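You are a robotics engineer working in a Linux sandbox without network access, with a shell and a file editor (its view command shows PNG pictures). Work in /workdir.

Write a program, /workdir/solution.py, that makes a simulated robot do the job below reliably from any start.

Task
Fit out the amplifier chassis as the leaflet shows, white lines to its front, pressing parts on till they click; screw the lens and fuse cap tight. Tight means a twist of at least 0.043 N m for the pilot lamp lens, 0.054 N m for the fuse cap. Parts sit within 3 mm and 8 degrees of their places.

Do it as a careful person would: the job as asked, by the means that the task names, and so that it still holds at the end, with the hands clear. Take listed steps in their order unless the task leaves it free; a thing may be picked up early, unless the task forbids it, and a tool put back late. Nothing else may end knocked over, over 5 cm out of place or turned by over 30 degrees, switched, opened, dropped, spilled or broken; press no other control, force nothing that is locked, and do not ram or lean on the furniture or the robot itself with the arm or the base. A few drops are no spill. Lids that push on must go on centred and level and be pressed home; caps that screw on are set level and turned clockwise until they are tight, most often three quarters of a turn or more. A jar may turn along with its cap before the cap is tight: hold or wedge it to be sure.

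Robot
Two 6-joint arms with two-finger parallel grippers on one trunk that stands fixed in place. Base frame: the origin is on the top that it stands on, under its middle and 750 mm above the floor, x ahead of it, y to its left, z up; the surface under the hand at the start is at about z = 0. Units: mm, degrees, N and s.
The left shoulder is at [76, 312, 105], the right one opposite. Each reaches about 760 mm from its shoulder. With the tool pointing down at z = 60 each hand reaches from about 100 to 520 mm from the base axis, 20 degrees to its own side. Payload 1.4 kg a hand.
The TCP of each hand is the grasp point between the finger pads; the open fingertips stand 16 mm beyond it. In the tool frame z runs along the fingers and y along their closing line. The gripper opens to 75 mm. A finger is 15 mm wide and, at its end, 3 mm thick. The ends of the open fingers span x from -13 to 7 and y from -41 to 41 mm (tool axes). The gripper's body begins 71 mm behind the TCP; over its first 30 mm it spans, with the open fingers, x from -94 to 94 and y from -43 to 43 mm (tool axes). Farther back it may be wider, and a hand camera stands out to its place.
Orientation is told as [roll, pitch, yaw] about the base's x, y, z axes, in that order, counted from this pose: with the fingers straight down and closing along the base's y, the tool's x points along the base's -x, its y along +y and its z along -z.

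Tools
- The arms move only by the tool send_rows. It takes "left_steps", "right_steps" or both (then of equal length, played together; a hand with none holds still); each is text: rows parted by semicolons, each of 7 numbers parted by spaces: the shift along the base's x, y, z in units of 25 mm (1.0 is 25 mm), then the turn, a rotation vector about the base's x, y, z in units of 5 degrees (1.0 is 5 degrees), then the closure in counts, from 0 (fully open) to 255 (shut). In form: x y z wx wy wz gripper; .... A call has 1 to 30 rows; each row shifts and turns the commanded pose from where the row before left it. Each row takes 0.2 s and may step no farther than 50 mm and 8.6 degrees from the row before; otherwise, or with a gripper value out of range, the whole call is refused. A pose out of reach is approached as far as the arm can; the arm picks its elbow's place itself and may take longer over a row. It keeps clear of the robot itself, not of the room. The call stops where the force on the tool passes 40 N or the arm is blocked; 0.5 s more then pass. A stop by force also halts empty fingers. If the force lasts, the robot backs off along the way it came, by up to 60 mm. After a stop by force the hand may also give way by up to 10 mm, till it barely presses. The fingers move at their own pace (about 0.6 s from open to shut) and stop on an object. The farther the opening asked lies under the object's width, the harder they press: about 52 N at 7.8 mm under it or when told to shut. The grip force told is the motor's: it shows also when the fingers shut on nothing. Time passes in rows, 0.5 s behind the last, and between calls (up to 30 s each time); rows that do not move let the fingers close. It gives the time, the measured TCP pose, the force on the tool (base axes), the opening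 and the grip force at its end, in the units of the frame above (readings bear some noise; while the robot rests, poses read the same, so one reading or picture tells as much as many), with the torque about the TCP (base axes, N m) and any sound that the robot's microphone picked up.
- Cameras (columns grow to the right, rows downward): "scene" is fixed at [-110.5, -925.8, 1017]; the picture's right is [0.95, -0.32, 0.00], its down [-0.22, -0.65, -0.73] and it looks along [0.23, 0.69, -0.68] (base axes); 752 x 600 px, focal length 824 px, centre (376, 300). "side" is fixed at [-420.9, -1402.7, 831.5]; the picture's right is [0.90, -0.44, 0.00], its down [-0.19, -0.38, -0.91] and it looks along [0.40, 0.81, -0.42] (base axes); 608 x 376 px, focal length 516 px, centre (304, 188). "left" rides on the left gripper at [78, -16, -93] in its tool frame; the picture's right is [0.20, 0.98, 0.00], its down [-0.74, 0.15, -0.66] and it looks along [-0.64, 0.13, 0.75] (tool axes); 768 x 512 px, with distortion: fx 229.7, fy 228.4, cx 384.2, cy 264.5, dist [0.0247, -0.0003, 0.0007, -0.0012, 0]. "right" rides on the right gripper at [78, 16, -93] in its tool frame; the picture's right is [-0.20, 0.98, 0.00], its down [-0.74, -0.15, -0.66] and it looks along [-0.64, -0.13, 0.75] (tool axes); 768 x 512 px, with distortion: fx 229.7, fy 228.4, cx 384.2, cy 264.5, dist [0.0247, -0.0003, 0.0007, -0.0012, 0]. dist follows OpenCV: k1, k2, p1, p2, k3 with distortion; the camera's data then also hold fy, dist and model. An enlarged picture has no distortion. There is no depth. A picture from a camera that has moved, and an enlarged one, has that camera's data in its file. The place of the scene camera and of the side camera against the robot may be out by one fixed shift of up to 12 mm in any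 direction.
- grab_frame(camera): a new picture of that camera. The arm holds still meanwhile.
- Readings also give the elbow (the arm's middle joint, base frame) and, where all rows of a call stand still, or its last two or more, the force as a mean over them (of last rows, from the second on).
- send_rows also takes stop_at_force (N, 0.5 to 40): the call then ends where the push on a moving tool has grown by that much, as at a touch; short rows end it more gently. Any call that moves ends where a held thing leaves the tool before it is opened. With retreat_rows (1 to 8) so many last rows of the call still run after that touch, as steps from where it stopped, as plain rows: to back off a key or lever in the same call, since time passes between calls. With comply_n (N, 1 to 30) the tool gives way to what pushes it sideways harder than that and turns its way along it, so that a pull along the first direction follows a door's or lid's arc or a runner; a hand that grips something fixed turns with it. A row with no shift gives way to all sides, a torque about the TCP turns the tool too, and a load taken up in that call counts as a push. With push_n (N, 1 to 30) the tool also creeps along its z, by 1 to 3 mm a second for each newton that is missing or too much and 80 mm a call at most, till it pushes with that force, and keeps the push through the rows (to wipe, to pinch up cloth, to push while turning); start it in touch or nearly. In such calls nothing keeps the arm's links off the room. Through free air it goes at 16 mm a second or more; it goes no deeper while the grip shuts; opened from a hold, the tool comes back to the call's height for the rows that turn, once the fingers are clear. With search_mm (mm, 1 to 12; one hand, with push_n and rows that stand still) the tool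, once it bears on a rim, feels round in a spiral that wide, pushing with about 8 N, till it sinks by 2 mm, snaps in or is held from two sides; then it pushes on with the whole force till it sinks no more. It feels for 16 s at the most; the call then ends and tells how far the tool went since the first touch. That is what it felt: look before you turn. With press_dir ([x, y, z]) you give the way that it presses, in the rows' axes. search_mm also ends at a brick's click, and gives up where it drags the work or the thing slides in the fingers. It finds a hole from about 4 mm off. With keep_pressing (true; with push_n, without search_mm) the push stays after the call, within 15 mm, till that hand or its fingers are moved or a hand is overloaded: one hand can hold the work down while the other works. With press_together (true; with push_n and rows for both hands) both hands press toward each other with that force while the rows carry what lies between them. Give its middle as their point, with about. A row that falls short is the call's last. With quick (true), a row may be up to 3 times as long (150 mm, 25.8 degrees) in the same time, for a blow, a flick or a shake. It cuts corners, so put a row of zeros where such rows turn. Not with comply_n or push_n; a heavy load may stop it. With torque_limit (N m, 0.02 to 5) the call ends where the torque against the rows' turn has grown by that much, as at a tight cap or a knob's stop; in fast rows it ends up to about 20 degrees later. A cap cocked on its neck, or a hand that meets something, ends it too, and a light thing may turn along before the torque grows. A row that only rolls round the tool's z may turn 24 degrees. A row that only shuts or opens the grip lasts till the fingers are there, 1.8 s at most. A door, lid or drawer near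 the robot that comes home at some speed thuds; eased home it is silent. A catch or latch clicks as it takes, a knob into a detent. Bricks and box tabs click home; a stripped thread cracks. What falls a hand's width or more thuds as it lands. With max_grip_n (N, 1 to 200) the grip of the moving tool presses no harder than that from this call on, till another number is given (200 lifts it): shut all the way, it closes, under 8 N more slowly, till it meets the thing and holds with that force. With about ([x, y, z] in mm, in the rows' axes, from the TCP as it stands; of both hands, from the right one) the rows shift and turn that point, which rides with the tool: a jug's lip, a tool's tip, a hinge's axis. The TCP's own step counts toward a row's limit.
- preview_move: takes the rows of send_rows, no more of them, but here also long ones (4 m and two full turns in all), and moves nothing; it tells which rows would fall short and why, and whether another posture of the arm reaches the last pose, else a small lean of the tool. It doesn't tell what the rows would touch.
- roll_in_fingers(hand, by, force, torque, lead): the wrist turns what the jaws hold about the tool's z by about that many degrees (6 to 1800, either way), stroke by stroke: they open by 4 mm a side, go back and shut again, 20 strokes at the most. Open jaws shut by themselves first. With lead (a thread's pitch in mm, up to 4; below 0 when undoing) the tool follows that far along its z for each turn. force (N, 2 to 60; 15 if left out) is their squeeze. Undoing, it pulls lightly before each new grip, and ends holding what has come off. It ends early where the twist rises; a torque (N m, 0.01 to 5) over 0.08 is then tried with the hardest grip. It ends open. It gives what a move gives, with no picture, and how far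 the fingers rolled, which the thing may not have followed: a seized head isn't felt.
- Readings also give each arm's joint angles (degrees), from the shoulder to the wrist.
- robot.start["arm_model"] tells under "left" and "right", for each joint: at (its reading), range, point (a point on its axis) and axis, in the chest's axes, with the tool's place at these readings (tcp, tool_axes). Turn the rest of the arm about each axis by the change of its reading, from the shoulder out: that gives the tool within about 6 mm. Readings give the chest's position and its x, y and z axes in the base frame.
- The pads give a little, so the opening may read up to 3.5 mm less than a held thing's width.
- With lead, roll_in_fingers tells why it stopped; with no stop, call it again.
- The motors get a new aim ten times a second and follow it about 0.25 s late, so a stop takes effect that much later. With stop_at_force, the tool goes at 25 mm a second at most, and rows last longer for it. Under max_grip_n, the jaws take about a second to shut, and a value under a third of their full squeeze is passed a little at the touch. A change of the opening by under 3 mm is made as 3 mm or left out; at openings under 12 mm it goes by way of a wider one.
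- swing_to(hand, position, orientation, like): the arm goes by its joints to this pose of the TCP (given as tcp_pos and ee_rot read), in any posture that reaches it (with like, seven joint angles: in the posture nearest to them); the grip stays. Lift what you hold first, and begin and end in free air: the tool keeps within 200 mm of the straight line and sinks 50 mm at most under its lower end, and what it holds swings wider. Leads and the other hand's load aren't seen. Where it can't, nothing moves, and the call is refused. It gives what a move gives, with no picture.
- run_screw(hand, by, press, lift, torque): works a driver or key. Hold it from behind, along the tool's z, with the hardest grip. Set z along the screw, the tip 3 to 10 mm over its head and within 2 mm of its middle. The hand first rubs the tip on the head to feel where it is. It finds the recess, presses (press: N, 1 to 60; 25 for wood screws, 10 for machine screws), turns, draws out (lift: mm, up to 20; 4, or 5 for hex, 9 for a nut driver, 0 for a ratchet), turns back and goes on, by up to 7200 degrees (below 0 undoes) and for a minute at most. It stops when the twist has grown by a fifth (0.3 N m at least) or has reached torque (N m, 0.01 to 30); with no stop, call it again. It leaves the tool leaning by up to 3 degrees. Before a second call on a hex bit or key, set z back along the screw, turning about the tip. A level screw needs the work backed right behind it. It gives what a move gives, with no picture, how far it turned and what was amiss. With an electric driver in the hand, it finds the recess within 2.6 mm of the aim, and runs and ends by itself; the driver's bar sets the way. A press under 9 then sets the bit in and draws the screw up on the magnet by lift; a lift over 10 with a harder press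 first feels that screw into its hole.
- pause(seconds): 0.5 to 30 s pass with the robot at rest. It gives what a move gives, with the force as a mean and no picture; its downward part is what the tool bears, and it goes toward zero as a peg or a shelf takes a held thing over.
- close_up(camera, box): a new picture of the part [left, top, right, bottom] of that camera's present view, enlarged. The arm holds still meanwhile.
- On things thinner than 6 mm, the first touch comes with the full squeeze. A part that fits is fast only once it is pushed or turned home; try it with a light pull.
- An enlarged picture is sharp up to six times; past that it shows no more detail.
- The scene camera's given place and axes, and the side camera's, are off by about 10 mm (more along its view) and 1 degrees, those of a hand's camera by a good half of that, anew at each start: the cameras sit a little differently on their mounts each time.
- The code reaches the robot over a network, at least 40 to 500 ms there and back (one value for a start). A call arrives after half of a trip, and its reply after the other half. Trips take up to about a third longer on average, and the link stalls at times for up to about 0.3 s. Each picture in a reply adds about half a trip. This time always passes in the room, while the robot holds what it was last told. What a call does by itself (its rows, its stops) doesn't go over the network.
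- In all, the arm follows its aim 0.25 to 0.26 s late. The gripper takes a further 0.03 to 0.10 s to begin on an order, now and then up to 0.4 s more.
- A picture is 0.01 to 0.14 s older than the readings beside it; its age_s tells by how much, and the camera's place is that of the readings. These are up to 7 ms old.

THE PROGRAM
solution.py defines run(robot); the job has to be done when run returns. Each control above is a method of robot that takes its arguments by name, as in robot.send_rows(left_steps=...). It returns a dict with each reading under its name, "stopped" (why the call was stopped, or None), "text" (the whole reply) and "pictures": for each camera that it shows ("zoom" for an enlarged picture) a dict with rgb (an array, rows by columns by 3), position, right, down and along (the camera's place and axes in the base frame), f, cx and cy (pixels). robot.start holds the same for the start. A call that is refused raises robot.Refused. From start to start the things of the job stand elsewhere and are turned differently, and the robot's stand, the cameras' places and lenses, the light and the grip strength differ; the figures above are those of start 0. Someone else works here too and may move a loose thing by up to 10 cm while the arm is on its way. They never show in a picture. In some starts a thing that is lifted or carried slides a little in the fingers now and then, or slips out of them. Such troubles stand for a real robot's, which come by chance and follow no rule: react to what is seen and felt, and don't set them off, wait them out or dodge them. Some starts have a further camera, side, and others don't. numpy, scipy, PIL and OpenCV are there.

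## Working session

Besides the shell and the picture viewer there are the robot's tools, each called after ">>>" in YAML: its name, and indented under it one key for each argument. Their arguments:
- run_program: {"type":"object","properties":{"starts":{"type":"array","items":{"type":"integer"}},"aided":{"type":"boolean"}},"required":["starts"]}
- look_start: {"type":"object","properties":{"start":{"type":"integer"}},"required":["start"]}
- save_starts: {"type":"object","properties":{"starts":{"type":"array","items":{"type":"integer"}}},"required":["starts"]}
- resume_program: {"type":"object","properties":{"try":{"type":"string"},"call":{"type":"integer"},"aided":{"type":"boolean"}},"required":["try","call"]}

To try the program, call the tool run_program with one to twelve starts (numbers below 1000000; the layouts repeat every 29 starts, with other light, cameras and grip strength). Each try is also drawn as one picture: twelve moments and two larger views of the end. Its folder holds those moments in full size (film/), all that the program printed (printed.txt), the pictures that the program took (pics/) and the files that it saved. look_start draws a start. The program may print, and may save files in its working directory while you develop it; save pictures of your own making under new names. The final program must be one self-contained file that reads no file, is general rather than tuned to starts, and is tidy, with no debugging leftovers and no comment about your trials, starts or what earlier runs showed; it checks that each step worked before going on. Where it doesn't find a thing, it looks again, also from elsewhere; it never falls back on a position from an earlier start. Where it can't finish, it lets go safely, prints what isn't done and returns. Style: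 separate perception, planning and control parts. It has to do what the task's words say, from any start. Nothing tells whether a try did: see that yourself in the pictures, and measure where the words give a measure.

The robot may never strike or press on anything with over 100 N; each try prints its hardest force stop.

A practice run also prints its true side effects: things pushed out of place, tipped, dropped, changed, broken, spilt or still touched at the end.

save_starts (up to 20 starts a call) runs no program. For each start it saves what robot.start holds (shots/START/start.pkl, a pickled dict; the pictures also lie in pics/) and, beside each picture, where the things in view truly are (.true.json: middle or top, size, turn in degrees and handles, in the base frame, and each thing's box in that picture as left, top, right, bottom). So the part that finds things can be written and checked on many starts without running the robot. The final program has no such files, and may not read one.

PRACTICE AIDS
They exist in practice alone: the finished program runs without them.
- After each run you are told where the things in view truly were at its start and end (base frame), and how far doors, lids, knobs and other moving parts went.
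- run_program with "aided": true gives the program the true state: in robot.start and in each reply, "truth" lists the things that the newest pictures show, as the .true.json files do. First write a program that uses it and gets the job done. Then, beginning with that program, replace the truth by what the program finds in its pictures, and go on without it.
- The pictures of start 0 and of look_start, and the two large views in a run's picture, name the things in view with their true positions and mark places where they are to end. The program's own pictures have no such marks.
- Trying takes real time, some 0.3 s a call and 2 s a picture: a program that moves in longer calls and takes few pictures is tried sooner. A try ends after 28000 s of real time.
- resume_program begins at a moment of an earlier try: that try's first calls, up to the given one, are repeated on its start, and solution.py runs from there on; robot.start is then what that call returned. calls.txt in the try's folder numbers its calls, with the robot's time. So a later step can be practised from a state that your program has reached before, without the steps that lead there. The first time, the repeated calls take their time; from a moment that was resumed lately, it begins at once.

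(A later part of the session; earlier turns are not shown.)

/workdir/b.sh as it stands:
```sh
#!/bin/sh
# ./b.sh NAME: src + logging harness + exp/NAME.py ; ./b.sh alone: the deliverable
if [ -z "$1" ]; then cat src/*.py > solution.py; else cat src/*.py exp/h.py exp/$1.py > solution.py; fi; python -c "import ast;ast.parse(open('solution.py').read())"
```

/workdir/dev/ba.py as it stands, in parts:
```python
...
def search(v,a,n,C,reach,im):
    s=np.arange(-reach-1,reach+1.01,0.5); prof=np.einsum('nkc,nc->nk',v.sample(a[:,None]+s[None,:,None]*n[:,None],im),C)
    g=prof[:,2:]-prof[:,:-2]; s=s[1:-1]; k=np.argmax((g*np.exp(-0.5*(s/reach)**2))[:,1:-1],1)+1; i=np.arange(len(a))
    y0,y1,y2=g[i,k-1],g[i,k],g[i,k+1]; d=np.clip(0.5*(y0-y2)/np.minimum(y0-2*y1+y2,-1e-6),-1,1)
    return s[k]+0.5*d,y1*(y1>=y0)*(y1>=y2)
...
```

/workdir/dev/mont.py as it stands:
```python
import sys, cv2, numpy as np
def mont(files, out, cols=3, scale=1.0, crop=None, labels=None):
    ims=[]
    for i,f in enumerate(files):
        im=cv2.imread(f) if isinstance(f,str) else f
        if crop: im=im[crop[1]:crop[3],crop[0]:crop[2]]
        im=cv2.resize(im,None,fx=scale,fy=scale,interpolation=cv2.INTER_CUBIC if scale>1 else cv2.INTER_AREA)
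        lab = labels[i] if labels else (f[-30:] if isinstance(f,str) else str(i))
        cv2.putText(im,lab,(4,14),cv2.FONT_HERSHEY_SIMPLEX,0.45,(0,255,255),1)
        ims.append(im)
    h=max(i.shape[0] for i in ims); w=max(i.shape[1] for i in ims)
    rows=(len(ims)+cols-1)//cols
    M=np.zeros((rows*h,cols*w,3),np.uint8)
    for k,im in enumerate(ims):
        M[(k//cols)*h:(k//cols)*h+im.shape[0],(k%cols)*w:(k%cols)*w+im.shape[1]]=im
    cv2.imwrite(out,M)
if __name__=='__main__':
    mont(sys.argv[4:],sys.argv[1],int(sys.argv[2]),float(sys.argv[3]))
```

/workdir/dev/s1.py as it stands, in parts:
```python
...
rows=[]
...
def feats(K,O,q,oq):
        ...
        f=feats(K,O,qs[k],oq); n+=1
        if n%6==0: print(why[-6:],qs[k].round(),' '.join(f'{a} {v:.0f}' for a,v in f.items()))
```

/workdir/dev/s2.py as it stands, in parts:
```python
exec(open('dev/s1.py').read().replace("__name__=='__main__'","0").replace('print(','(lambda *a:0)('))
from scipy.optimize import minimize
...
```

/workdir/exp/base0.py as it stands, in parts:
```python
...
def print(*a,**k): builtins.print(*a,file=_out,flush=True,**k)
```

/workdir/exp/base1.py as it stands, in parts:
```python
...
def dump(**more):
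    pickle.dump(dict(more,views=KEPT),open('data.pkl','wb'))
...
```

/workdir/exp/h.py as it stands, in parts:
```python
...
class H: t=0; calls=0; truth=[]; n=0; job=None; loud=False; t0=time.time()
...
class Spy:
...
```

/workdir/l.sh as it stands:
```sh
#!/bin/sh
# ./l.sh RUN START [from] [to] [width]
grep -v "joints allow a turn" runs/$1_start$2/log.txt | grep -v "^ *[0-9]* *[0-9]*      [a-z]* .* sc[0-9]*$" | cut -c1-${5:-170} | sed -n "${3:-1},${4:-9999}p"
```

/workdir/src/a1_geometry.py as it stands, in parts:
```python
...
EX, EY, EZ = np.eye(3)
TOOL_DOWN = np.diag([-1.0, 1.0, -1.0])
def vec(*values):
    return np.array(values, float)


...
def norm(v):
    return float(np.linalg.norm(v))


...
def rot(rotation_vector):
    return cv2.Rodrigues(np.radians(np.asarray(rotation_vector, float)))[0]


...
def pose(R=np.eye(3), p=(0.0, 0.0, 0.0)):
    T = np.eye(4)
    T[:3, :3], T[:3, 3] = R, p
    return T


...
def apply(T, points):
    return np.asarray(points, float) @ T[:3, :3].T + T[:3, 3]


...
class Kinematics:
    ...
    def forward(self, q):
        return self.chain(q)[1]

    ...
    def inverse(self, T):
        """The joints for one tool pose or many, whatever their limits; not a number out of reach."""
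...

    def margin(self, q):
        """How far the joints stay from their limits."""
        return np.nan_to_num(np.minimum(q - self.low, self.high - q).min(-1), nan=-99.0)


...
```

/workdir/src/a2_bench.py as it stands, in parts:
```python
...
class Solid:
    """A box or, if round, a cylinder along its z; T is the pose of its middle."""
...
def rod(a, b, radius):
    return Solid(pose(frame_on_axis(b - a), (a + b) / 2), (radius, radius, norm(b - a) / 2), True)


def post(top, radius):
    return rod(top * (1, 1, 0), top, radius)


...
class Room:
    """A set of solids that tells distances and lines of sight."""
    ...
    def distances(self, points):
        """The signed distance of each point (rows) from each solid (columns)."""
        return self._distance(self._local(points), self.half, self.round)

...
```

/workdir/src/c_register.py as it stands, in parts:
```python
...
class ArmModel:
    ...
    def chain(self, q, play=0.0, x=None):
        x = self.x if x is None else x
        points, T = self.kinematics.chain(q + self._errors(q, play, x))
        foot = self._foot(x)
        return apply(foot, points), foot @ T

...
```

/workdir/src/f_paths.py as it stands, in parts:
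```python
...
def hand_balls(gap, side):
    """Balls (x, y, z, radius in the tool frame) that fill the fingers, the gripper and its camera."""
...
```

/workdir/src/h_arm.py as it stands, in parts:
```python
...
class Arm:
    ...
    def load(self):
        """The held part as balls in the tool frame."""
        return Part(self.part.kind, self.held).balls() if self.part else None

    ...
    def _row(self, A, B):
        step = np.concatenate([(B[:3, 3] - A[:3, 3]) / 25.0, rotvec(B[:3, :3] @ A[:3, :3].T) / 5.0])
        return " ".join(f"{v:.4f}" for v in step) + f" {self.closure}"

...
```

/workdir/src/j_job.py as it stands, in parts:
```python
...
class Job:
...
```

```bash
cd /workdir && cat > exp/x2.py <<'EOF'
import itertools
def run(robot):
    job=H.job=Job(Spy(robot)); cell=job.cell
    out=[]; arm=cell.arms[0]; K=arm.kinematics
    for sh,pi,ya,ro in itertools.product((-45,-20,0),(35,50,62,74,85),(0,-20,20,40),(0,-30,30,-60,60,-100,100)):
        a=vec(0,sh,112,pi,ya,ro); b=vec(0,sh,164,pi,ya,ro)
        qs=[arm.q+(a-arm.q)*t for t in (0.34,0.67)]+list(np.linspace(a,b,27))
        P=[arm.aim]+[K.forward(x) for x in qs]
        r=robot.preview_move(left_steps='; '.join(arm._row(A,B) for A,B in zip(P,P[1:])))
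        out.append((np.array(qs),r['text']))
    pickle.dump((out,robot.start['arm_model'],robot.start['chest position']),open('prev.pkl','wb'))
EOF
./b.sh x2
```

```text
(no output)
```

>>> run_program:
  starts: [0]

```text
start 0: the program ran to its end; ended at 37 s after 420 calls; force stops 0; side effects: none; picture: runs/026_start0/film.png
truly, at the start (base frame, mm): mains fuse middle [217.0, 347.0, 25.0], turned -90.0 degrees; power tube middle [416.0, 348.0, 16.0], turned -5.0 degrees; power tube middle [417.0, 586.0, 16.0], turned -165.0 degrees; rectifier tube middle [275.0, 530.0, 25.0], turned 125.0 degrees; filter capacitor middle [216.0, 414.0, 25.0], turned 41.0 degrees; preamp tube middle [270.0, 452.0, 42.0], turned -90.0 degrees; preamp tube middle [206.0, 528.0, 19.0], turned -173.0 degrees; preamp tube middle [216.0, 473.0, 19.0], turned -31.0 degrees; tube shield middle [227.0, -267.0, 21.0], turned -52.0 degrees; tube shield middle [339.0, -287.0, 41.0], turned -90.0 degrees; tube shield middle [339.0, -339.0, 41.0], turned -90.0 degrees; fuse cap middle [166.0, -270.0, 22.0], turned 172.0 degrees; pilot lamp lens middle [232.0, -184.0, 17.0], turned 0.0 degrees; amplifier knob middle [327.0, -145.0, 18.0], turned -45.0 degrees; amplifier knob middle [329.0, -224.0, 18.0], turned -97.0 degrees; amplifier knob middle [276.0, -243.0, 18.0], turned -80.0 degrees
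truly, at the end (base frame, mm): mains fuse middle [217.0, 347.0, 25.0], turned -90.0 degrees; power tube middle [416.0, 348.0, 16.0], turned -5.0 degrees; power tube middle [417.0, 586.0, 16.0], turned -165.0 degrees; rectifier tube middle [275.0, 530.0, 25.0], turned 125.0 degrees; filter capacitor middle [216.0, 414.0, 25.0], turned 41.0 degrees; preamp tube middle [270.0, 452.0, 42.0], turned -90.0 degrees; preamp tube middle [206.0, 528.0, 19.0], turned -173.0 degrees; preamp tube middle [216.0, 473.0, 19.0], turned -31.0 degrees; tube shield middle [227.0, -267.0, 21.0], turned -52.0 degrees; tube shield middle [339.0, -287.0, 41.0], turned -90.0 degrees; tube shield middle [339.0, -339.0, 41.0], turned -90.0 degrees; fuse cap middle [166.0, -270.0, 22.0], turned 172.0 degrees; pilot lamp lens middle [232.0, -184.0, 17.0], turned 0.0 degrees; amplifier knob middle [327.0, -145.0, 18.0], turned -45.0 degrees; amplifier knob middle [329.0, -224.0, 18.0], turned -97.0 degrees; amplifier knob middle [276.0, -243.0, 18.0], turned -80.0 degrees
```

```bash
cd /workdir && cat > dev/s6.py <<'EOF'
exec(open('dev/lib.py').read())
out,am,chest=pickle.load(open('runs/026_start0/prev.pkl','rb'))
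E=[]
for qs,text in out:
    m=re.search(r'\(row (\d+): ([^;]*);',text); E.append(qs[int(m.group(1))-1][2] if m else 0)
E=np.array(E).reshape(3,5,4,7)[...,[5,3,1,0,2,4,6]][:,:,[1,0,2,3]].astype(int)
if __name__=='__main__':
  for i,sh in enumerate((-45,-20,0)):
    for j,pi in enumerate((35,50,62,74,85)): print(sh,pi,' | '.join(' '.join(str(e) for e in r) for r in E[i,j]))
EOF
python dev/s6.py
```

```text
-45 35 0 0 164 148 158 0 0 | 0 0 164 148 162 0 0 | 0 0 0 150 154 0 0 | 0 0 0 152 152 0 0
-45 50 164 164 152 140 154 164 164 | 0 164 164 140 148 164 0 | 0 164 164 142 142 160 164 | 164 164 164 148 142 160 0
-45 62 150 148 146 134 148 150 148 | 150 146 150 136 142 146 148 | 148 150 148 140 136 148 150 | 154 160 152 148 136 146 160
-45 74 142 140 146 132 140 144 140 | 142 138 138 134 138 138 140 | 140 144 140 140 134 140 142 | 146 148 146 144 132 138 144
-45 85 134 134 138 130 134 138 134 | 136 130 128 130 128 130 136 | 134 138 134 132 132 134 134 | 144 140 144 140 128 134 138
-20 35 0 0 158 148 158 0 0 | 0 0 160 148 158 0 0 | 0 0 0 150 154 164 0 | 0 0 0 152 152 0 0
-20 50 160 158 152 140 154 158 160 | 160 158 160 140 146 158 160 | 160 158 158 142 142 156 160 | 160 160 158 148 140 156 162
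-20 62 150 148 146 134 146 150 148 | 150 146 150 136 142 146 148 | 148 150 146 140 136 146 150 | 154 156 152 148 136 146 156
-20 74 142 140 144 132 140 144 140 | 142 138 140 134 138 138 140 | 140 144 140 140 134 140 142 | 146 146 146 144 132 138 144
-20 85 134 134 138 130 134 138 134 | 136 130 128 130 128 130 134 | 134 138 134 132 132 134 134 | 144 140 144 138 128 132 138
0 35 0 0 154 148 158 0 0 | 0 0 156 148 154 162 0 | 0 0 0 148 152 158 0 | 164 162 0 152 152 164 164
0 50 156 154 152 140 154 154 156 | 156 154 156 140 146 154 156 | 156 154 154 142 142 154 156 | 156 156 154 148 140 152 158
0 62 150 148 146 134 146 148 148 | 148 146 148 136 142 146 148 | 148 148 146 140 136 146 150 | 154 152 150 148 136 146 152
0 74 142 140 140 132 140 142 140 | 142 138 138 134 138 138 140 | 140 142 140 140 134 140 142 | 146 146 146 142 132 138 144
0 85 134 134 136 130 134 138 134 | 136 130 128 130 128 130 136 | 134 138 134 132 132 134 134 | 144 140 144 138 128 132 138
```

```bash
cd /workdir && cat > dev/s7.py <<'EOF'
exec(open('dev/s6.py').read().split('if __name__')[0])
from scipy.optimize import least_squares
K=Kinematics(am['left'],chest); S=[]
for qs,text in out:
    m=re.search(r'\(row (\d+): ([^;]*);',text); q=qs[int(m.group(1))-1]-vec(0,0,1.7,0,0,0) if m else qs[-1]
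    (sh,el,wr,ro),T=K.chain(q); S.append((sh,el,T,bool(m),q))
sh,el,T,lab,Q=[np.array([x[i] for x in S]) for i in range(5)]
ba=np.tile(K.base,(len(sh),1))
def segd(P,a,b):
    d=b-a; t=np.clip(np.sum((P-a)*d,-1)/np.sum(d*d,-1),0,1); return np.linalg.norm(P-a-t[:,None]*d,axis=1)
def pt(p): return T[:,:3,:3]@np.array(p)+T[:,:3,3]
def parts(x):
    lo=ba*(1,1,0); hi=lo+x[0]*EZ; out=[]
    def d(p,r): return np.minimum(segd(p,sh,el),segd(p,lo,hi)-x[1])-r
    out.append(d(pt(x[2:5]),x[5]))
    for k in range(6,len(x),4): out.append(np.minimum(*[d(pt(x[k:k+3]*(1,s,1)),x[k+3]) for s in (1,-1)]))
    return np.array(out)
def res(x):
    c=parts(x).min(0); return np.where(lab,c,np.minimum(c,0))
if __name__=='__main__':
  rnd=np.random.default_rng(0)
  for x0 in (vec(60,10,85,-16,-100,50,-10,40,0,55),vec(60,10,85,-16,-100,50,-10,40,0,55,-44,10,-80,80),vec(60,10,85,-16,-100,50,-10,40,0,55,-80,40,-80,60,0,40,-80,60)):
    rs=[least_squares(res,x0+rnd.normal(size=len(x0))*12*(r>0),loss='soft_l1',f_scale=3) for r in range(10)]
    r=min(rs,key=lambda r:r.cost); c=parts(r.x); print(round(r.cost),r.x.round(),np.percentile(r.fun,[0,2,50,98,100]).round(1),np.bincount(c.argmin(0)[lab]))
EOF
timeout 500 python dev/s7.py
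```

```text
5102 [ 147.   -7.   74.  -18. -119.   68.  -38.   -2.  -59.  118.] [-26.8 -18.1   0.   18.4  27.3] [131 238]
3929 [ 108.   -6.   76.  -18. -116.   68.  -11.   36.  -61.   81.  -70.   41.  -66.   76.] [-31.7 -15.1   0.   20.6  29.3] [136 162  71]
3420 [  60.   -7.   75.  -18. -117.   68.   27.   71.  -10.   35.  -71.   43.  -66.   75.   -9.   50.  -72.   68.] [-26.6 -12.6   0.   18.7  28.6] [132  65  75  97]
```

```bash
cd /workdir && cat > dev/s8.py <<'EOF'
exec(open('dev/s7.py').read().split("if __name__=='__main__':\n  rnd")[0])
def cam(q,p=(75,-18,-118)):
    (sh,el,wr,ro),T=K.chain(q); P=apply(T,p)[None]; return segd(P,sh[None],el[None])[0], segd(P,(K.base*(1,1,0))[None],K.base[None])[0]
C=np.array([cam(q) for q in Q]); fold=Q[:,2]+0.72*Q[:,3]
for lim in (186,188,190):
    m=lab&(fold<lim); print(lim,m.sum(),np.sort(C[m].min(1))[-12:].round(),np.percentile(C[m].min(1),[5,50]))
for r in (125,141,160,180):
  for lean in (0,12):
    o=[]
    for yaw in (0,20,40,60,80,100):
        Tt=pose(rot(EY*-lean)@rot(EZ*yaw)@TOOL_DOWN,K.base*(1,1,0)+vec(r,0,82)); q=K.inverse(Tt)
        o.append(f'{q[2]+0.72*q[3]:.0f}/{min(cam(q)):.0f}/{K.margin(q):.0f}')
    print(r,lean,o)
EOF
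python dev/s8.py; grep -n "def rough_joints" -B3 -A25 src/c_register.py
```

```text
186 82 [ 76.  76.  76.  77.  77.  87.  89.  93.  96. 100. 109. 145.] [62.63 69.29]
188 101 [ 89.  93.  93.  96. 100. 109. 116. 116. 116. 119. 145. 197.] [62.63 70.44]
190 156 [145. 149. 149. 149. 155. 159. 159. 159. 168. 168. 168. 197.] [62.47 71.52]
125 0 ['183/67/18', '183/86/18', '185/111/17', '187/138/16', '189/162/14', '193/183/12']
125 12 ['185/54/22', '186/73/22', '187/99/21', '189/124/20', '192/148/18', '195/168/16']
141 0 ['180/76/19', '180/95/19', '181/121/19', '183/148/18', '186/173/16', '189/194/14']
141 12 ['182/62/25', '182/82/24', '184/108/24', '186/134/23', '189/159/21', '192/179/19']
160 0 ['175/88/21', '176/106/20', '177/132/20', '179/161/19', '182/187/18', '185/209/17']
160 12 ['178/74/27', '178/93/27', '180/119/27', '182/146/26', '185/172/24', '188/193/23']
180 0 ['171/101/22', '172/119/21', '173/145/21', '175/174/21', '178/201/20', '181/225/19']
180 12 ['173/88/29', '174/106/29', '175/132/29', '177/160/28', '180/186/27', '184/208/26']
240-        q = self.kinematics.inverse(inv(self._foot(self.x)) @ T)
241-        return q if np.isnan(q).any() else q - self._errors(q - self.x[self.ZERO], play, self.x)
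242-
243:    def rough_joints(self, poses):
244-        """The readings for many poses at once, leaving out the sag."""
245-        return self.kinematics.inverse(inv(self._foot(self.x)) @ poses) - self.x[self.ZERO]
246-
247-    def on_bench(self, point):
248-        """A point of the robot's base frame in the bench frame."""
249-        return apply(self._foot(self.x), point)
250-
251-    def lens(self, shot):
252-        """The true pose of a picture's lens in the tool frame."""
253-        return self._mount(self.x) @ shot.lens
254-
255-    def camera(self, shot, x=None):
256-        x = self.x if x is None else x
257-        return self.chain(shot.joints, shot.play, x)[1] @ self._mount(x) @ shot.lens
258-
259-    def doubt(self, shot):
260-        """The covariance of the camera's pose as it is reckoned from the joints."""
261-        T = self.camera(shot)
262-        J = np.array([nudge_between(T, self.camera(shot, self.x + 0.01 * e)) for e in np.eye(len(self.x))]).T / 0.01
263-        return J @ self.covariance @ J.T + self.SCATTER
264-
265-    def learn_view(self, shot, T, information):
266-        shot.T = T
267-        shot.weight = np.linalg.cholesky(np.linalg.inv(np.linalg.inv(information + 1e-4 * np.eye(6)) + self.SCATTER)).T
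268-        if len(self.shots) >= 6:
```

```bash
cd /workdir && python - <<'EOF'
s=open('src/a1_geometry.py').read()
s=s.replace('''    def margin(self, q):
        """How far the joints stay from their limits."""
        return np.nan_to_num(np.minimum(q - self.low, self.high - q).min(-1), nan=-99.0)
''','''    def folding_margin(self, q):
        """About how much farther the arm can fold before its hand or its camera meets the upper arm."""
        _, _, elbow, pitch, yaw, roll = np.moveaxis(np.radians(q), -1, 0)
        x, y, z = self.HAND + (75, -18 * self.sign_of_side, -118)
        x, y = x * np.cos(roll) - y * np.sin(roll), x * np.sin(roll) + y * np.cos(roll)
        y, z = y * np.cos(yaw) - z * np.sin(yaw), y * np.sin(yaw) + z * np.cos(yaw)
        camera = self.FOREARM * np.exp(1j * (elbow - math.radians(self.FOREARM_BEND))) + (self.WRIST + z + 1j * x) * np.exp(1j * (elbow + pitch))
        apart = np.sqrt(np.maximum(camera.real, 0) ** 2 + camera.imag ** 2 + y * y)
        return np.minimum(191 - np.degrees(elbow + 0.72 * pitch), (apart - 62) / 3.5)

    def margin(self, q):
        """How far the joints stay from their limits."""
        return np.nan_to_num(np.minimum(np.minimum(q - self.low, self.high - q).min(-1), self.folding_margin(q)), nan=-99.0)
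''')
open('src/a1_geometry.py','w').write(s)
EOF
cat > dev/s9.py <<'EOF'
exec(open('dev/s1.py').read().replace("__name__=='__main__'","0").replace('print(','(lambda *a:0)('))
n=0;oth=[];okm=[]
for K,O,qs,oq,k,why in rows:
    if 'body' in why:
        f=feats(K,O,qs[k],oq); m=K.folding_margin(qs[k])
        if m>3 and min(f['mast'],f['mastl'],f['z'],f['foot'])>0: n+=1; print(qs[k].round(),round(m,1),' '.join(f'{a} {v:.0f}' for a,v in f.items()))
    if 'other' in why or not why:
        (s,e,w,r),T=O.chain(oq)
        R=Room([post(s+45*EZ,65),rod(s,e,45),rod(e,w,45),rod(w,r,45),Solid(T@pose(p=(5,0,-120)),(105,62,60)),Solid(T@pose(p=(-35,0,-22)),(45,50,38))])
        q=qs[min(k,30)]; (s,e,w,r),T=K.chain(q); b=hand_balls(75,K.sign_of_side)
        c=min((R.distances(apply(T,b[:,:3])).min(1)-b[:,3]).min(),R.distances(np.concatenate([np.linspace(e,w,7),[(w+r)/2]])).min()-38)
        (oth if why else okm).append((round(c),round(abs(oq[0]))))
print(sorted(oth)); print(sorted(okm)[:30])
K=rows[0][0]; print(K.chain(vec(12,-28,108,80,0,0)))
EOF
python dev/s9.py | cut -c1-400
```

```text
[-72. -19. 135.  73.  -0. -26.] 3.2 own_cam 44 own 31 foot 39 up 34 mast 60 mastl 74 z 48
[-76. -28. 139.  65.  -6. -75.] 5.0 own_cam 106 own 40 foot 29 up 41 mast 41 mastl 82 z 42
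[ 71.  -7. 131.  75.  -6. -13.] 4.5 own_cam 41 own 49 foot 34 up 9 mast 274 mastl 186 z 41
[-73. -25. 138.  66.  -1. -32.] 5.2 own_cam 41 own 42 foot 28 up 42 mast 57 mastl 81 z 42
[-43.  -6. 133.  74.  19.  44.] 5.4 own_cam 29 own 46 foot 42 up 25 mast 93 mastl 160 z 21
[-78. -26. 136.  69.  -3. -55.] 5.4 own_cam 88 own 38 foot 41 up 36 mast 44 mastl 73 z 54
[-77. -13. 131.  72.   3.  44.] 7.9 own_cam 58 own 48 foot 41 up 48 mast 43 mastl 49 z 44
[-61.  -3. 128.  74.   2.  19.] 4.3 own_cam 47 own 57 foot 39 up 10 mast 65 mastl 102 z 42
[-62. -32. 140.  65.  -1. -56.] 3.5 own_cam 83 own 27 foot 31 up 29 mast 74 mastl 118 z 46
[-82.  49.  51.  80.   4. -62.] 56.7 own_cam 375 own 347 foot 306 up 194 mast 42 mastl 11 z 42
[-82.  40.  71.  67.  24. 102.] 71.2 own_cam 393 own 330 foot 292 up 207 mast 25 mastl 7 z 9
[-82.  46.  55.  81.  -3. -91.] 72.1 own_cam 411 own 344 foot 302 up 197 mast 57 mastl 6 z 36
[ 67. -16. 141.  57. -19.  24.] 8.7 own_cam 44 own 59 foot 13 up 48 mast 39 mastl 90 z 15
[-26.  19. 128.  79.  18. -43.] 6.1 own_cam 110 own 43 foot 34 up 52 mast 321 mastl 211 z 5
[-82. -34. 139.  65.   2.  39.] 5.0 own_cam 49 own 35 foot 38 up 39 mast 292 mastl 72 z 53
[-40.   6. 133.  70.   6.  18.] 6.9 own_cam 33 own 41 foot 10 up 19 mast 263 mastl 214 z 6
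[ 80. -17. 135.  65.  -5. -33.] 5.7 own_cam 23 own 60 foot 28 up 22 mast 28 mastl 48 z 34
[ 41.  17. 125.  83.  -1.  17.] 6.0 own_cam 78 own 24 foot 21 up 30 mast 130 mastl 166 z 20
[ 25.   1. 136.  70. -11.  52.] 4.6 own_cam 108 own 33 foot 15 up 36 mast 99 mastl 193 z 7
[ 56. -16. 136.  55.  26.   2.] 3.3 own_cam 5 own 105 foot 82 up 6 mast 122 mastl 120 z 29
[(-34, 12), (-32, 12), (-32, 60), (-24, 60), (-21, 12), (-18, 12), (-18, 35), (-15, 35), (-13, 12), (-12, 12), (-8, 60), (-5, 35), (-2, 60), (2, 60), (14, 60), (16, 12), (16, 35), (26, 60), (28, 12), (28, 60), (32, 35), (38, 60)]
[(-9, 60), (-8, 35), (-6, 12), (-5, 35), (-3, 35), (-1, 60), (0, 60), (8, 12), (8, 35), (10, 35), (13, 12), (13, 60), (16, 35), (17, 12), (18, 12), (18, 35), (19, 60), (20, 12), (25, 12), (25, 12), (25, 35), (26, 12), (26, 12), (26, 60), (27, 35), (28, 12), (28, 35), (29, 12), (30, 35), (30, 60)]
(array([[ 79.56, 304.16, 105.1 ],
       [-41.67, 278.39, 338.2 ],
       [184.15, 326.39, 439.83],
       [208.9 , 331.65, 370.29]]), array([[ -0.92,  -0.21,   0.33, 224.09],
       [ -0.2 ,   0.98,   0.07, 334.88],
       [ -0.34,   0.  ,  -0.94, 198.97],
       [  0.  ,   0.  ,   0.  ,   1.  ]]))
```

```bash
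cd /workdir && grep -v "joints allow" runs/024_start141/log.txt | cut -c1-140 | sed -n '2,9p'; grep -v "joints allow\|glide\|settle\|no way is" runs/024_start141/log.txt | cut -c1-170 | tail -22; cat dev/p1.py dev/p5.py
```

```text
  44    76 SURVEY left [-0. -0.2 0.3 -1.4 -0.1 -1.3] missing {'fuse': 1} cpu 27 mem 309 real 209
  44    76      power tub [ 31.1 408.9 24.9] t92.2 l3 | err [ 0.4 -0.1 0.9] t93 sc221
  44    76      rectifier [-33.8 432.5 24.4] t92.2 l-42? | err [0.5 0.5 0.4] t92 sc213
  44    76      capacitor [ 36.6 294. 45.2] t6.0 l-18 | err [-0.1 0. 0.2] t6 dl-1 sc192
  44    76      preamp tu [-34.5 347.6 19.2] t88.8 | err [0.8 0.6 0.2] t90 sc120
  44    76      power tub [155.9 479.8 16.6] t92.9 l-17? | err [ 1.2 -0.2 0.6] t93 sc139
  44    76      preamp tu [-36.8 304.3 19.4] t90.2 | err [ 0.5 -0.7 0.4] t90 sc123
  44    76      preamp tu [ 11. 252.1 41.9] t0.0 | err [ 0.3 0.1 -0.1] t0 sc103
 170   294  TAKE left park c24.8 [-124.6 520.1 15.6] t90 lean57 h59 gap28 tool34>57 to [-125. 520. 0.] t0
 173   299   again #31 cam0.4 True moved 10.4 like 0.66 power tub [-129.6 511. 15.4] t94.0 l55? | err [ 0.7 0. -0.6] t93
 173   299   taken False 
 173   299  TAKE left park c42.9 [-129.6 511. 15.4] t94 lean66 h9 gap32 tool28>24 to [-203.3 539.2 16. ] t90
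 176   303   again #32 cam0.3 True moved 0.2 like 0.67 power tub [-129.8 511.1 15.5] t91.6 l55? | err [ 0.5 0.1 -0.5] t93
 179   308   grip moved [-0.1 -0.9 -0.4] foot[-97.6 490.1 16.6] t91.6 F[-0.2 0.3 -0.6] Mz-0.01 gap31.0 g53 aim[0.6 1.3 -0.3]
 180   310   taken True foot[-92.7 487.5 40. ] t91.5 F[0. 0.3 0.2] Mz-0.02 gap31.0 g54 aim[-0.8 1.3 2.2]
 184   319   inhand #33 unplaced cam0.0  by [1.4 -3.1 -0.8] like 0.79 power tub [-168.9 517.5 32.4] t89.4 l-122? | err [ 3.4 -0.5 -1.6] t90
 186   323   touch_down None
 187   324   release foot[-203.3 539.4 14.7] t90.5 F[0.7 1. -0.6] Mz-0.02 gap30.9 g53 aim[-0.3 0. -0.5] moved [0.3 0. -0.2]
 188   326  TAKE left park c24.5 [-170. 520. 14.4] t91 lean57 h54 gap28 tool34>57 to [-95. 430. 9.] t0
 191   334   again #34 unplaced cam0.0 True moved 8.3 like 0.50 power tub [-174.6 513.3 15.8] t92.3 l-122? | err [1.7 1.3 0.8] t93
 191   334   taken False 
 191   334  TAKE left park c24.2 [-174.6 513.3 15.8] t92 lean66 h65 gap28 tool26>66 to [-170. 505. 0.] t0
 194   341   again #35 unplaced cam0.0 True moved 1.4 like 0.59 power tub [-173.7 512.5 15. ] t93.0 l-124? | err [2.6 0.5 0. ] t93
 198   347   grip moved [0.2 -0.2 -0.3] foot[-207. 531.8 17.1] t93.0 F[0.4 -0.7 0.4] Mz0.00 gap27.1 g53 aim[0.4 0.7 1.2]
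 199   349   taken True foot[-204.1 529.8 38.6] t93.2 F[0. 0.6 -1.9] Mz0.00 gap27.1 g53 aim[2. 1.1 4.1]
 202   355   inhand #36 unplaced cam0.0 SLID by [-1.5 -1.9 -3.8] like 0.57 power tub [-170.7 503.8 51.8] t0.9 l11? | err [ 0.6 -0.2 -0.2] t1 dl44
 204   358   touch_down None
 205   360   release foot[-171.7 508.3 0.4] t0.9 F[-0.5 -0.3 -0.2] Mz-0.02 gap26.9 g53 aim[1.4 -2.3 -0.5] moved [0.1 -0.2 0.1]
 206   362 PRINT Stopped: the power tube could not be fitted.
 207   366 PRINT LEFT ['second power socket', 'rectifier socket'] cpu 78 mem 309 real 718
exec(open('/workdir/dev/lib.py').read())
F={}
for n in 'ab': F.update(pickle.load(open(f'/workdir/dev/found{n}.pkl','rb')))
KN={k.name:k for k in KINDS}
class A:
    def __init__(s,name,st,x):
        s.name=name; s.kinematics=Kinematics(st['arm_model'][name],st['chest position']); s.model=ArmModel(s.kinematics,vec(260,120,0)); s.model.x=x
        s.foot=s.model.on_bench(s.kinematics.base*(1,1,0)); s.q=vec(12*s.kinematics.sign_of_side,-28,108,80,0,0)
    def solids(self):
        (shoulder, elbow, wrist, root), T = self.model.chain(self.q)
        return [post(shoulder + 45 * EZ, 65), rod(shoulder, elbow, 45), rod(elbow, wrist, 45), rod(wrist, root, 45),
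                Solid(T @ pose(p=(5, 0, -120)), (105, 62, 60)), Solid(T @ pose(p=(-35, 0, -22)), (45, 50, 38))]
    def stand(self):
        x,y,_=self.model.on_bench(self.kinematics.base*(1,1,0))
        return [block((x-41,x+41,y-105,y+105),15),post(vec(x,y,130),48),post(self.model.on_bench(vec(-20,0,0))*(1,1,0)+700*EZ,75)]
def setup(s):
    st=pickle.load(open(f'/workdir/shots/{s}/start.pkl','rb')); D=data(SURVEY[s])
    arms=[A(n,st,D['x'][n]) for n in('left','right')]
    parts=[]
    for n in('left','right'):
        for name,T,sc,l in F[s,n]:
            p=Part(KN[name],T,sc); p.line_seen=l; parts.append(p)
    parts.append(Part(FUSE,pose(p=FUSE_STAND*(1,1,0)+9*EZ)))
    if s==23:
        parts.append(placed(POWER,vec(165,441,15.5),level(115))); parts.append(placed(PREAMP,vec(67,253,37),unit(vec(-0.3,0.1,0.9))))
    return arms,parts
def setup_truth(s,flip=0):
    st=pickle.load(open(f'/workdir/shots/{s}/start.pkl','rb')); x=np.zeros(25); x[14]=120-CY[s]
    arms=[A(n,st,x.copy()) for n in('left','right')]; parts=[]; rnd=np.random.default_rng(s)
    kinds={v:k for k,v in NAMES.items() if 'knob' not in k.name}
    for t in truth(s):
        k=next((k for n,k in kinds.items() if t['name'].startswith(n)),None)
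        if k is None or any(norm(p.middle-t['p'])<9 for p in parts): continue
        if t['tilt']<50: parts.append(placed(k,t['p'],EZ,level(t['yaw']-90))); parts[-1].line_seen=True
        else: parts.append(placed(k,t['p'],level(t['yaw']+90+180*((flip+rnd.integers(2))%2)),-EZ))
    for k in (BLACK_KNOB,)*3+(RED_KNOB,)*2+(CAP,LENS,FUSE):
        while sum(p.kind is k for p in parts)<k.count:
            p=Part(k,pose(rot(EZ*rnd.uniform(0,360)),FUSE_STAND*(1,1,0)+9*EZ if k is FUSE else (rnd.uniform(-105,75),rnd.uniform(-440,-230),9))); p.line_seen=True
            if k is FUSE or all(overlap(p,o)<-12 for o in parts): parts.append(p)
    return arms,parts
if __name__=='__main__':
  ground=Ground(); random=np.random.default_rng(0)
  for s in [int(a) for a in sys.argv[1].split(',')]:
    arms,parts=setup(s); print('=== layout',s,CY[s]); n=0; T0=time.time()
    for seat in leaflet():
        for step in range(5):
            t0=time.time(); options=[p for p in parts if p.kind is seat.kind and not p.fitted]
            if not options: print(seat.name,'no part'); break
            pl=[]
            for p in options:
                base=floors()+fixtures()+furniture()+[so for o in parts if o is not p for so in o.solids()]
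                rooms={a:Room(base+a.stand()+arms[1-i].solids()) for i,a in enumerate(arms)}
                pl.append(Planner(rooms,ground,p,seat,0.0,random))
            if not any(x.can_be_taken() for x in pl):
                for x in pl: x.reach_in()
                print('   reach in')
            for how in('to_seat','upright','laid_down'):
                m=cheapest(getattr(x,how)() for x in pl)
                if np.isfinite(m.cost): break
            if not np.isfinite(m.cost): print('  ',seat.name,seat.kind.name,'NO MOVE',[(p.middle.round().tolist(),round(p.tilt),x.can_be_taken(),[len(f[0]) for f in x.fits.values()]) for p,x in zip(options,pl)],f'{time.time()-t0:.1f}s'); break
            p=m.part; tool=p.T@m.grip; t2=m.place@m.grip; n+=1
            print(f"   {seat.kind.name[:8]:8s} {how:9s} {m.arm.name[0]} c{m.cost:.1f} from {p.middle.round()} t{p.tilt:.0f} lean {angle_between(m.grip[:3,2],-EZ):.0f} h{m.grip[2,3]:.0f} tool {angle_between(tool[:3,2],-EZ):.0f}->{angle_between(t2[:3,2],-EZ):.0f} to {m.place[:3,3].round()} {time.time()-t0:.1f}s")
            p.T=m.place
            if m.seated: p.fitted=True; break
    print('moves',n,f'cpu {time.time()-T0:.0f}')
import sys
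ARGS=sys.argv[1:]; sys.argv=['x']
exec(open('/workdir/dev/p1.py').read().split("if __name__")[0])
ground=Ground(); random=np.random.default_rng(0)
for s in [int(a) for a in ARGS[0].split(',')]:
  for flip in (0,1):
    arms,parts=setup_truth(s,flip); n=0; T0=time.time()
    for seat in leaflet()[:int(ARGS[1])]:
        for step in range(5):
            options=[p for p in parts if p.kind is seat.kind and not p.fitted]
            if not options: print(s,seat.name,'no part'); break
            def pl(spare=12): return [Planner({a:Room(floors()+fixtures()+furniture()+[so for o in parts if o is not p for so in o.solids()]+a.stand()+arms[1-i].solids()) for i,a in enumerate(arms)},ground,p,seat,0.0,random,spare) for p in options]
            m=next_move(pl()); how=''
            for spare in (12,8):
                if m is None: m=next_move([x.reach_in() for x in pl(spare)]); how=f'reach{spare}'
            if m is None: print('  ',s,flip,seat.kind.name,'NO MOVE',[(p.middle.round().tolist(),round(heading(p.axis))) for p in options]); parts.remove(options[0]); break
            p=m.part; n+=1
            if how or m.gap<1.4*p.kind.radius: print('  ',s,flip,seat.kind.name,how,p.middle.round(),round(heading(p.axis)),f'gap {m.gap:.0f} cost {m.cost:.0f} lean {angle_between(m.grip[:3,2],-EZ):.0f}')
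            p.T=m.place
            if m.seated: p.fitted=True; break
        else: print('  ',s,flip,seat.name,'LOOP')
    print(s,'moves',n,f'cpu {time.time()-T0:.0f}',flush=True)
```

```bash
cd /workdir && for f in runs/024_start*/log.txt; do awk -v f=$f '/ SEAT [a-z]/&&!/TAKE/{s=$4 $5} /  press/{match($0,/F\[[^]]*\]/); F=substr($0,RSTART+2,RLENGTH-3); n=split(F,a," "); if($0~/CLICK/){printf "%s:%s(%d-%d) ", s,$4,p,a[n]; p=0} else p=a[n]} END{print f}' $f; done; grep -h "inhand" runs/024_start*/log.txt | grep "err" | cut -c12-150 | awk '{print}' | sed 's/unplaced //; s/cam[0-9.]* //' | sort -k6 | wc -l
```

```text
firstpower:35(23-32) secondpower:20(8-18) runs/024_start120/log.txt
firstpower:20(8-17) runs/024_start123/log.txt
firstpower:20(8-18) runs/024_start141/log.txt
preampsocket:20(10-17) preampsocket:28(18-27) preamptube:20(10-17) preamptube:20(10-17) runs/024_start29/log.txt
preampsocket:20(9-17) preampsocket:20(12-19) preamptube:20(11-19) preamptube:20(6-18) runs/024_start36/log.txt
preampsocket:20(11-20) preampsocket:20(12-19) preamptube:20(9-17) preamptube:20(10-18) runs/024_start41/log.txt
runs/024_start65/log.txt
runs/024_start70/log.txt
runs/024_start76/log.txt
runs/024_start87/log.txt
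shaft1:20(6-15) shaft2:28(19-25) shaft3:20(9-18) shaft4:28(19-26) runs/024_start94/log.txt
runs/024_start99/log.txt
65
```

```bash
cd /workdir && for f in runs/024_start*/log.txt; do grep -H "inhand" $f | sed 's/runs.024_start//; s/.log.txt: *[0-9]* *[0-9]* *inhand//; s/unplaced //; s/cam[0-9.]* //' | sed -E 's/ \[[-0-9. ]*\] t/ t/' ; done | grep "shield\|preamp\|pilot\|cap\|SLID" | cut -c1-120; sed -n 140,239p src/c_register.py | head -5
```

```text
120 #32 SLID by [9.5 -7.5 2.9] like 0.71 rectifier t91.0 l-118 | err [ 1.4 -0.3 1.1] t90
141 #36 SLID by [-1.5 -1.9 -3.8] like 0.57 power tub t0.9 l11? | err [ 0.6 -0.2 -0.2] t1 dl44
29 #17  by [0.7 -1.3 -0.8] like 0.31 preamp tu t1.3 | err [ 1.7 0.2 -1.8] t1
29 #21  by [-0.3 -1. 2.1] like 0.40 preamp tu t1.6 | err [ 0.5 -0.9 -2.9] t1
29 #23  by [0.7 -0.1 -0.3] like 0.45 preamp tu t1.5 | err [ 1.3 0.1 -0.6] t1
29 #26  by [0.3 0.1 0.4] like 0.59 shield t0.9 | err [ 0.7 -0.4 -0.1] t1
29 #28  by [-0. -0.8 0.1] like 0.58 shield t0.7 | err [0.7 0.2 0.4] t1
29 #31  by [-0.3 0.2 0.4] like 0.55 shield t0.5 | err [ 1.2 -0.3 -0.7] t1
29 #33  by [-0.6 -0.4 -0.4] like 0.41 shield t0.3 | err [-0.2 0.9 0.6] t0
36 #17  by [1.5 -0.1 -0.1] like 0.36 preamp tu t1.2 | err [ 1. 0. -0.9] t0
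36 #20  by [-0.3 -1.2 0.3] like 0.26 preamp tu t90.2 | err [-1.2 0.2 -1. ] t91
36 #22  by [-0.9 -0.1 -0.3] like 0.48 preamp tu t89.3 | err [ 0.2 0.6 -0.6] t88
36 #24  by [0.4 -1.2 -0.1] like 0.29 preamp tu t90.2 | err [1.5 0.4 1. ] t94
36 #26  by [0.6 0.5 -1. ] like 0.28 preamp tu t90.5 | err [-0. 2.3 -0.4] t89
36 #28  by [0.4 -0.9 0.5] like 0.31 preamp tu t90.4 | err [1.5 0.7 1.3] t94
36 #31  by [0.7 -1.4 0.3] like 0.33 preamp tu t91.2 | err [ 1.4 -0.1 1.5] t94
36 #33  by [-0.2 -0.1 -0.5] like 0.32 preamp tu t92.3 | err [ 0.7 -0.3 1.5] t96
36 #35 SLID by [0.3 -0.5 0.5] like 0.31 preamp tu t79.6 | err [1.8 0.1 2.7] t83
36 #38  by [0.1 -0.4 -0.6] like 0.32 preamp tu t90.2 | err [ 0.9 -0. 0.2] t93
36 #40  by [2.7 -0.3 -0.3] like 0.39 preamp tu t89.6 | err [ 1.8 0.6 -1.6] t89
36 #43  by [0.6 -0.6 1.5] like 0.34 preamp tu t0.5 | err [-1. -1.1 -0.7] t2
36 #45  by [1.5 -1.5 0.8] like 0.26 preamp tu t1.3 | err [ 0.4 -0.2 -0.2] t0
36 #48  by [-1.2 -1.7 1. ] like 0.60 shield t0.9 | err [-0. 1.3 1.3] t1
36 #50  by [0.5 -0.2 -0.2] like 0.44 shield t0.6 | err [ 0.8 -0.1 -0.4] t1
36 #53  by [-0.7 -1.4 0.9] like 0.61 shield t1.1 | err [-0.6 1.3 -0.1] t1
36 #55  by [0.2 0.7 -0.6] like 0.07 shield t0.3 | err [-1.3 -1.2 -0.1] t1
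41 #17  by [1.8 -0.1 -0.6] like 0.69 preamp tu t91.0 | err [ 1.6 -2.2 -0.4] t92
41 #20  by [1.7 0.2 0.2] like 0.46 preamp tu t1.7 | err [ 1.9 -1.9 -1.3] t1
41 #22  by [0.5 0.7 -0. ] like 0.42 preamp tu t1.7 | err [ 0.6 0.2 -0.6] t1
41 #25  by [0.3 0.5 -1.1] like 0.65 preamp tu t91.5 | err [ 1.3 -0. -1.1] t92
41 #27  by [-0.4 0. -0.6] like 0.61 preamp tu t0.6 | err [-1.6 -0.9 -0.6] t2
41 #29  by [1.3 0.5 0.1] like 0.42 preamp tu t1.8 | err [ 0.7 0.1 -0.7] t1
41 #32  by [0.9 -0.3 0.6] like 1.08 shield t0.4 | err [-0.3 -0.8 -0.3] t1
41 #34  by [0.4 0.2 0.4] like 0.36 shield t1.0 | err [0.6 0.7 0.9] t0
41 #37 SLID by [-1.2 5.4 2.4] like 0.79 shield t9.4 | err [-0.9 0.9 -0.4] t5
41 #39  by [0.3 0.6 0.1] like 0.38 shield t1.2 | err [-0.2 -0.9 -0.2] t0
70 #17 SLID by [-1.8 -0.1 -4.4] like 0.33 fuse t6.7 | err [-2.4 -1.3 -4.2] t6
70 #27  by [-0.1 1. -0.7] like 0.37 pilot lam t0.7 | err [-0.7 -0.1 1. ] t0
70 #30 SLID by [2.5 0.6 0.4] like 0.94 fuse cap t5.9 | err [-0.3 -0.6 -0.1] t2
87 #20 SLID by [0.1 0.4 -0.2] like 0.74 red knob t8.0 l179 | err [ 1. -0.2 -1.4] t0 dl-2
99 #17 SLID by [0.2 0.9 -1. ] like 0.79 red knob t9.5 l73? | err [0. 0.1 0.8] t0 dl87
    def score(changes):
        d = rays @ (view.T[:3, :3] @ Rotation.from_rotvec(changes[:, 3:], degrees=True).as_matrix()).transpose(0, 2, 1)
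        eye = view.eye + changes[:, None, :3]

        def hits(outline, z):
```

```bash
cd /workdir && ./l.sh 024 36 | grep "TAKE\|again\|PRINT" | sed -n '3,24p' | cut -c6-150; ./l.sh 024 41 | grep -B8 -A8 "#37" | cut -c1-150
```

```text
  180  TAKE left park c60.6 [-47.5 284.3 19.6] t89 lean90 h27 gap20 tool1>0 to [-198. 505. 10.2] t90
  189   again #19 cam0.2 True moved 0.7 like 0.78 preamp tu [-47.9 284.7 19.1] t89.5 | err [0.4 0.7 0.1] t90
  211  TAKE left park c59.7 [-171.2 504.8 9.3] t90 lean90 h25 gap20 tool0>0 to [-198. 505. 10.2] t90
  218   again #21 unplaced cam0.0 True moved 5.7 like 0.46 preamp tu [-169.5 499.4 10.2] t92.7 | err [0.8 0.4 0.2] t90
  236  TAKE left park c59.4 [-171.1 506.7 10.5] t90 lean105 h31 gap20 tool15>15 to [-198. 505. 10.2] t90
  244   again #23 cam0.1 True moved 1.3 like 0.37 preamp tu [-170.3 506.3 11.4] t85.8 | err [1. 0.3 1.4] t90
  260  TAKE left park c59.0 [-168.7 504. 12.8] t90 lean120 h35 gap20 tool30>30 to [-198. 505. 10.2] t90
  263   again #25 cam0.3 True moved 2.5 like 0.59 preamp tu [-170.1 504.1 10.7] t91.7 | err [0.2 0.1 0.7] t90
  280  TAKE left park c59.3 [-168.8 505.7 10.7] t90 lean105 h31 gap20 tool15>15 to [-198. 505. 10.2] t90
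  283   again #27 cam0.4 True moved 2.4 like 0.43 preamp tu [-167.1 504.1 11.4] t85.7 | err [1.2 0.1 1.4] t90
  301  TAKE left park c25.5 [-168.7 505.3 13.2] t90 lean66 h23 gap20 tool28>66 to [-20. -65. 59.] t0
  309   again #29 unplaced cam0.0 True moved 3.3 like 0.52 preamp tu [-169.1 506.5 10.1] t90.0 | err [0.2 0.5 0.1] t90
  309  TAKE left park c59.5 [-169.1 506.5 10.1] t90 lean105 h31 gap20 tool15>15 to [-198. 505. 10.2] t90
  318   again #30 cam0.3 True moved 1.1 like 0.40 preamp tu [-168.8 505.8 11. ] t86.1 | err [ 0.5 -0.2 1. ] t90
  334  TAKE left park c59.2 [-169.8 504.8 12.3] t90 lean105 h31 gap20 tool15>15 to [-184. 529.2 10.2] t90
  336   again #32 cam0.2 True moved 3.1 like 0.36 preamp tu [-168.7 502. 11.7] t84.2 | err [ 1.6 -0. 1.7] t90
  356  TAKE left park c59.3 [-170.2 505.8 12.4] t90 lean105 h31 gap20 tool15>15 to [-198. 505. 10.2] t90
  359   again #34 unplaced cam0.0 True moved 1.1 like 0.40 preamp tu [-169.3 505.3 12.2] t97.0 | err [ 1. -0.7 2.2] t90
  378  TAKE left park c27.6 [-170.2 505.3 12.8] t89 lean66 h51 gap20 tool28>66 to [70. 175. 59.] t0
  386   again #36 unplaced cam0.0 True moved 3.3 like 0.49 preamp tu [-172.1 504.8 10.1] t90.4 | err [0.2 0.8 0.1] t90
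  386  TAKE left park c59.5 [-172.1 504.8 10.1] t90 lean105 h31 gap20 tool15>15 to [-184. 529.2 10.2] t90
  395   again #37 cam0.2 True moved 1.1 like 0.37 preamp tu [-171.2 504.5 10.8] t86.3 | err [1.1 0.5 0.8] t90
 229   328   onseat #35 cam0.4 True like 0.63 shield [ -3. 165. 91.] t0.0 | err [0.3 0. 0. ] t0
 229   328 SEAT preamp tube 2 shield cpu 58 mem 314 real 714
 229   328  TAKE left park c18.4 [80.9 -386.4 40.9] t0 lean40 h27 gap26 tool40>40 to [-65. -260. 9.] t0
 233   337   again #36 unplaced cam0.0 True moved 5.4 like 0.86 shield [ 86.2 -386.4 39.8] t4.8 | err [ 6.5 0.6 -1.2] t0
 236   341     settle 2.4/0.5 > 2.6/0.2 in 2
 238   343     settle 1.8/0.2 > 1.6/0.2 in 1
 239   344   grip moved [0.6 -0.6 0.5] foot[83.6 -385.7 8.4] t4.8 F[0.7 0.7 -0.5] Mz0.02 gap24.0 g51 aim[-0.1 0.8 0.9]
 240   346   taken True foot[85.5 -386.9 32.6] t4.7 F[-1.3 2.5 -1. ] Mz0.03 gap24.0 g50 aim[-0.1 -0. 0.7]
 243   350   inhand #37 unplaced cam0.0 SLID by [-1.2 5.4 2.4] like 0.79 shield [ -65.2 -253.1 53.6] t9.4 | err [-0.9 0.9 -0.4] t5
 244   352     glide 1 foot[-65. -260.6 10. ] t0.6 F[-0.2 2.2 3.9] Mz-0.01 gap24.0 g51 aim[0.1 0.5 -5. ]
 245   353     glide 1 foot[-64.8 -260.9 11.7] t0.6 F[0.6 1.2 0.4] Mz-0.01 gap24.0 g51 aim[-0.2 0.7 -2. ]
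 245   353   touch_down None
 246   354   release foot[-64.8 -260.9 11.7] t0.6 F[0.6 1.2 0.4] Mz-0.01 gap24.0 g51 aim[-0.2 0.7 -2. ] moved [-0.6 -0.4 -0. ]
 247   355  TAKE left SEAT c4.1 [-64.9 -260.6 43.2] t1 lean0 h23 gap26 tool1>0 to [-3. 113. 59.5] t0
 250   361   again #38 cam0.3 True moved 2.8 like 0.99 shield [ -64.7 -258.9 41. ] t0.0 | err [0.6 0.1 0. ] t0
 253   366     settle 1.4/0.3 > 2.6/0.5 in 1
 254   367   grip moved [0.3 0.1 0. ] foot[-64.7 -258.9 9.5] t0.0 F[-0.1 -0.7 -0.8] Mz0.01 gap24.4 g51 aim[0.5 0.2 2.4]
```

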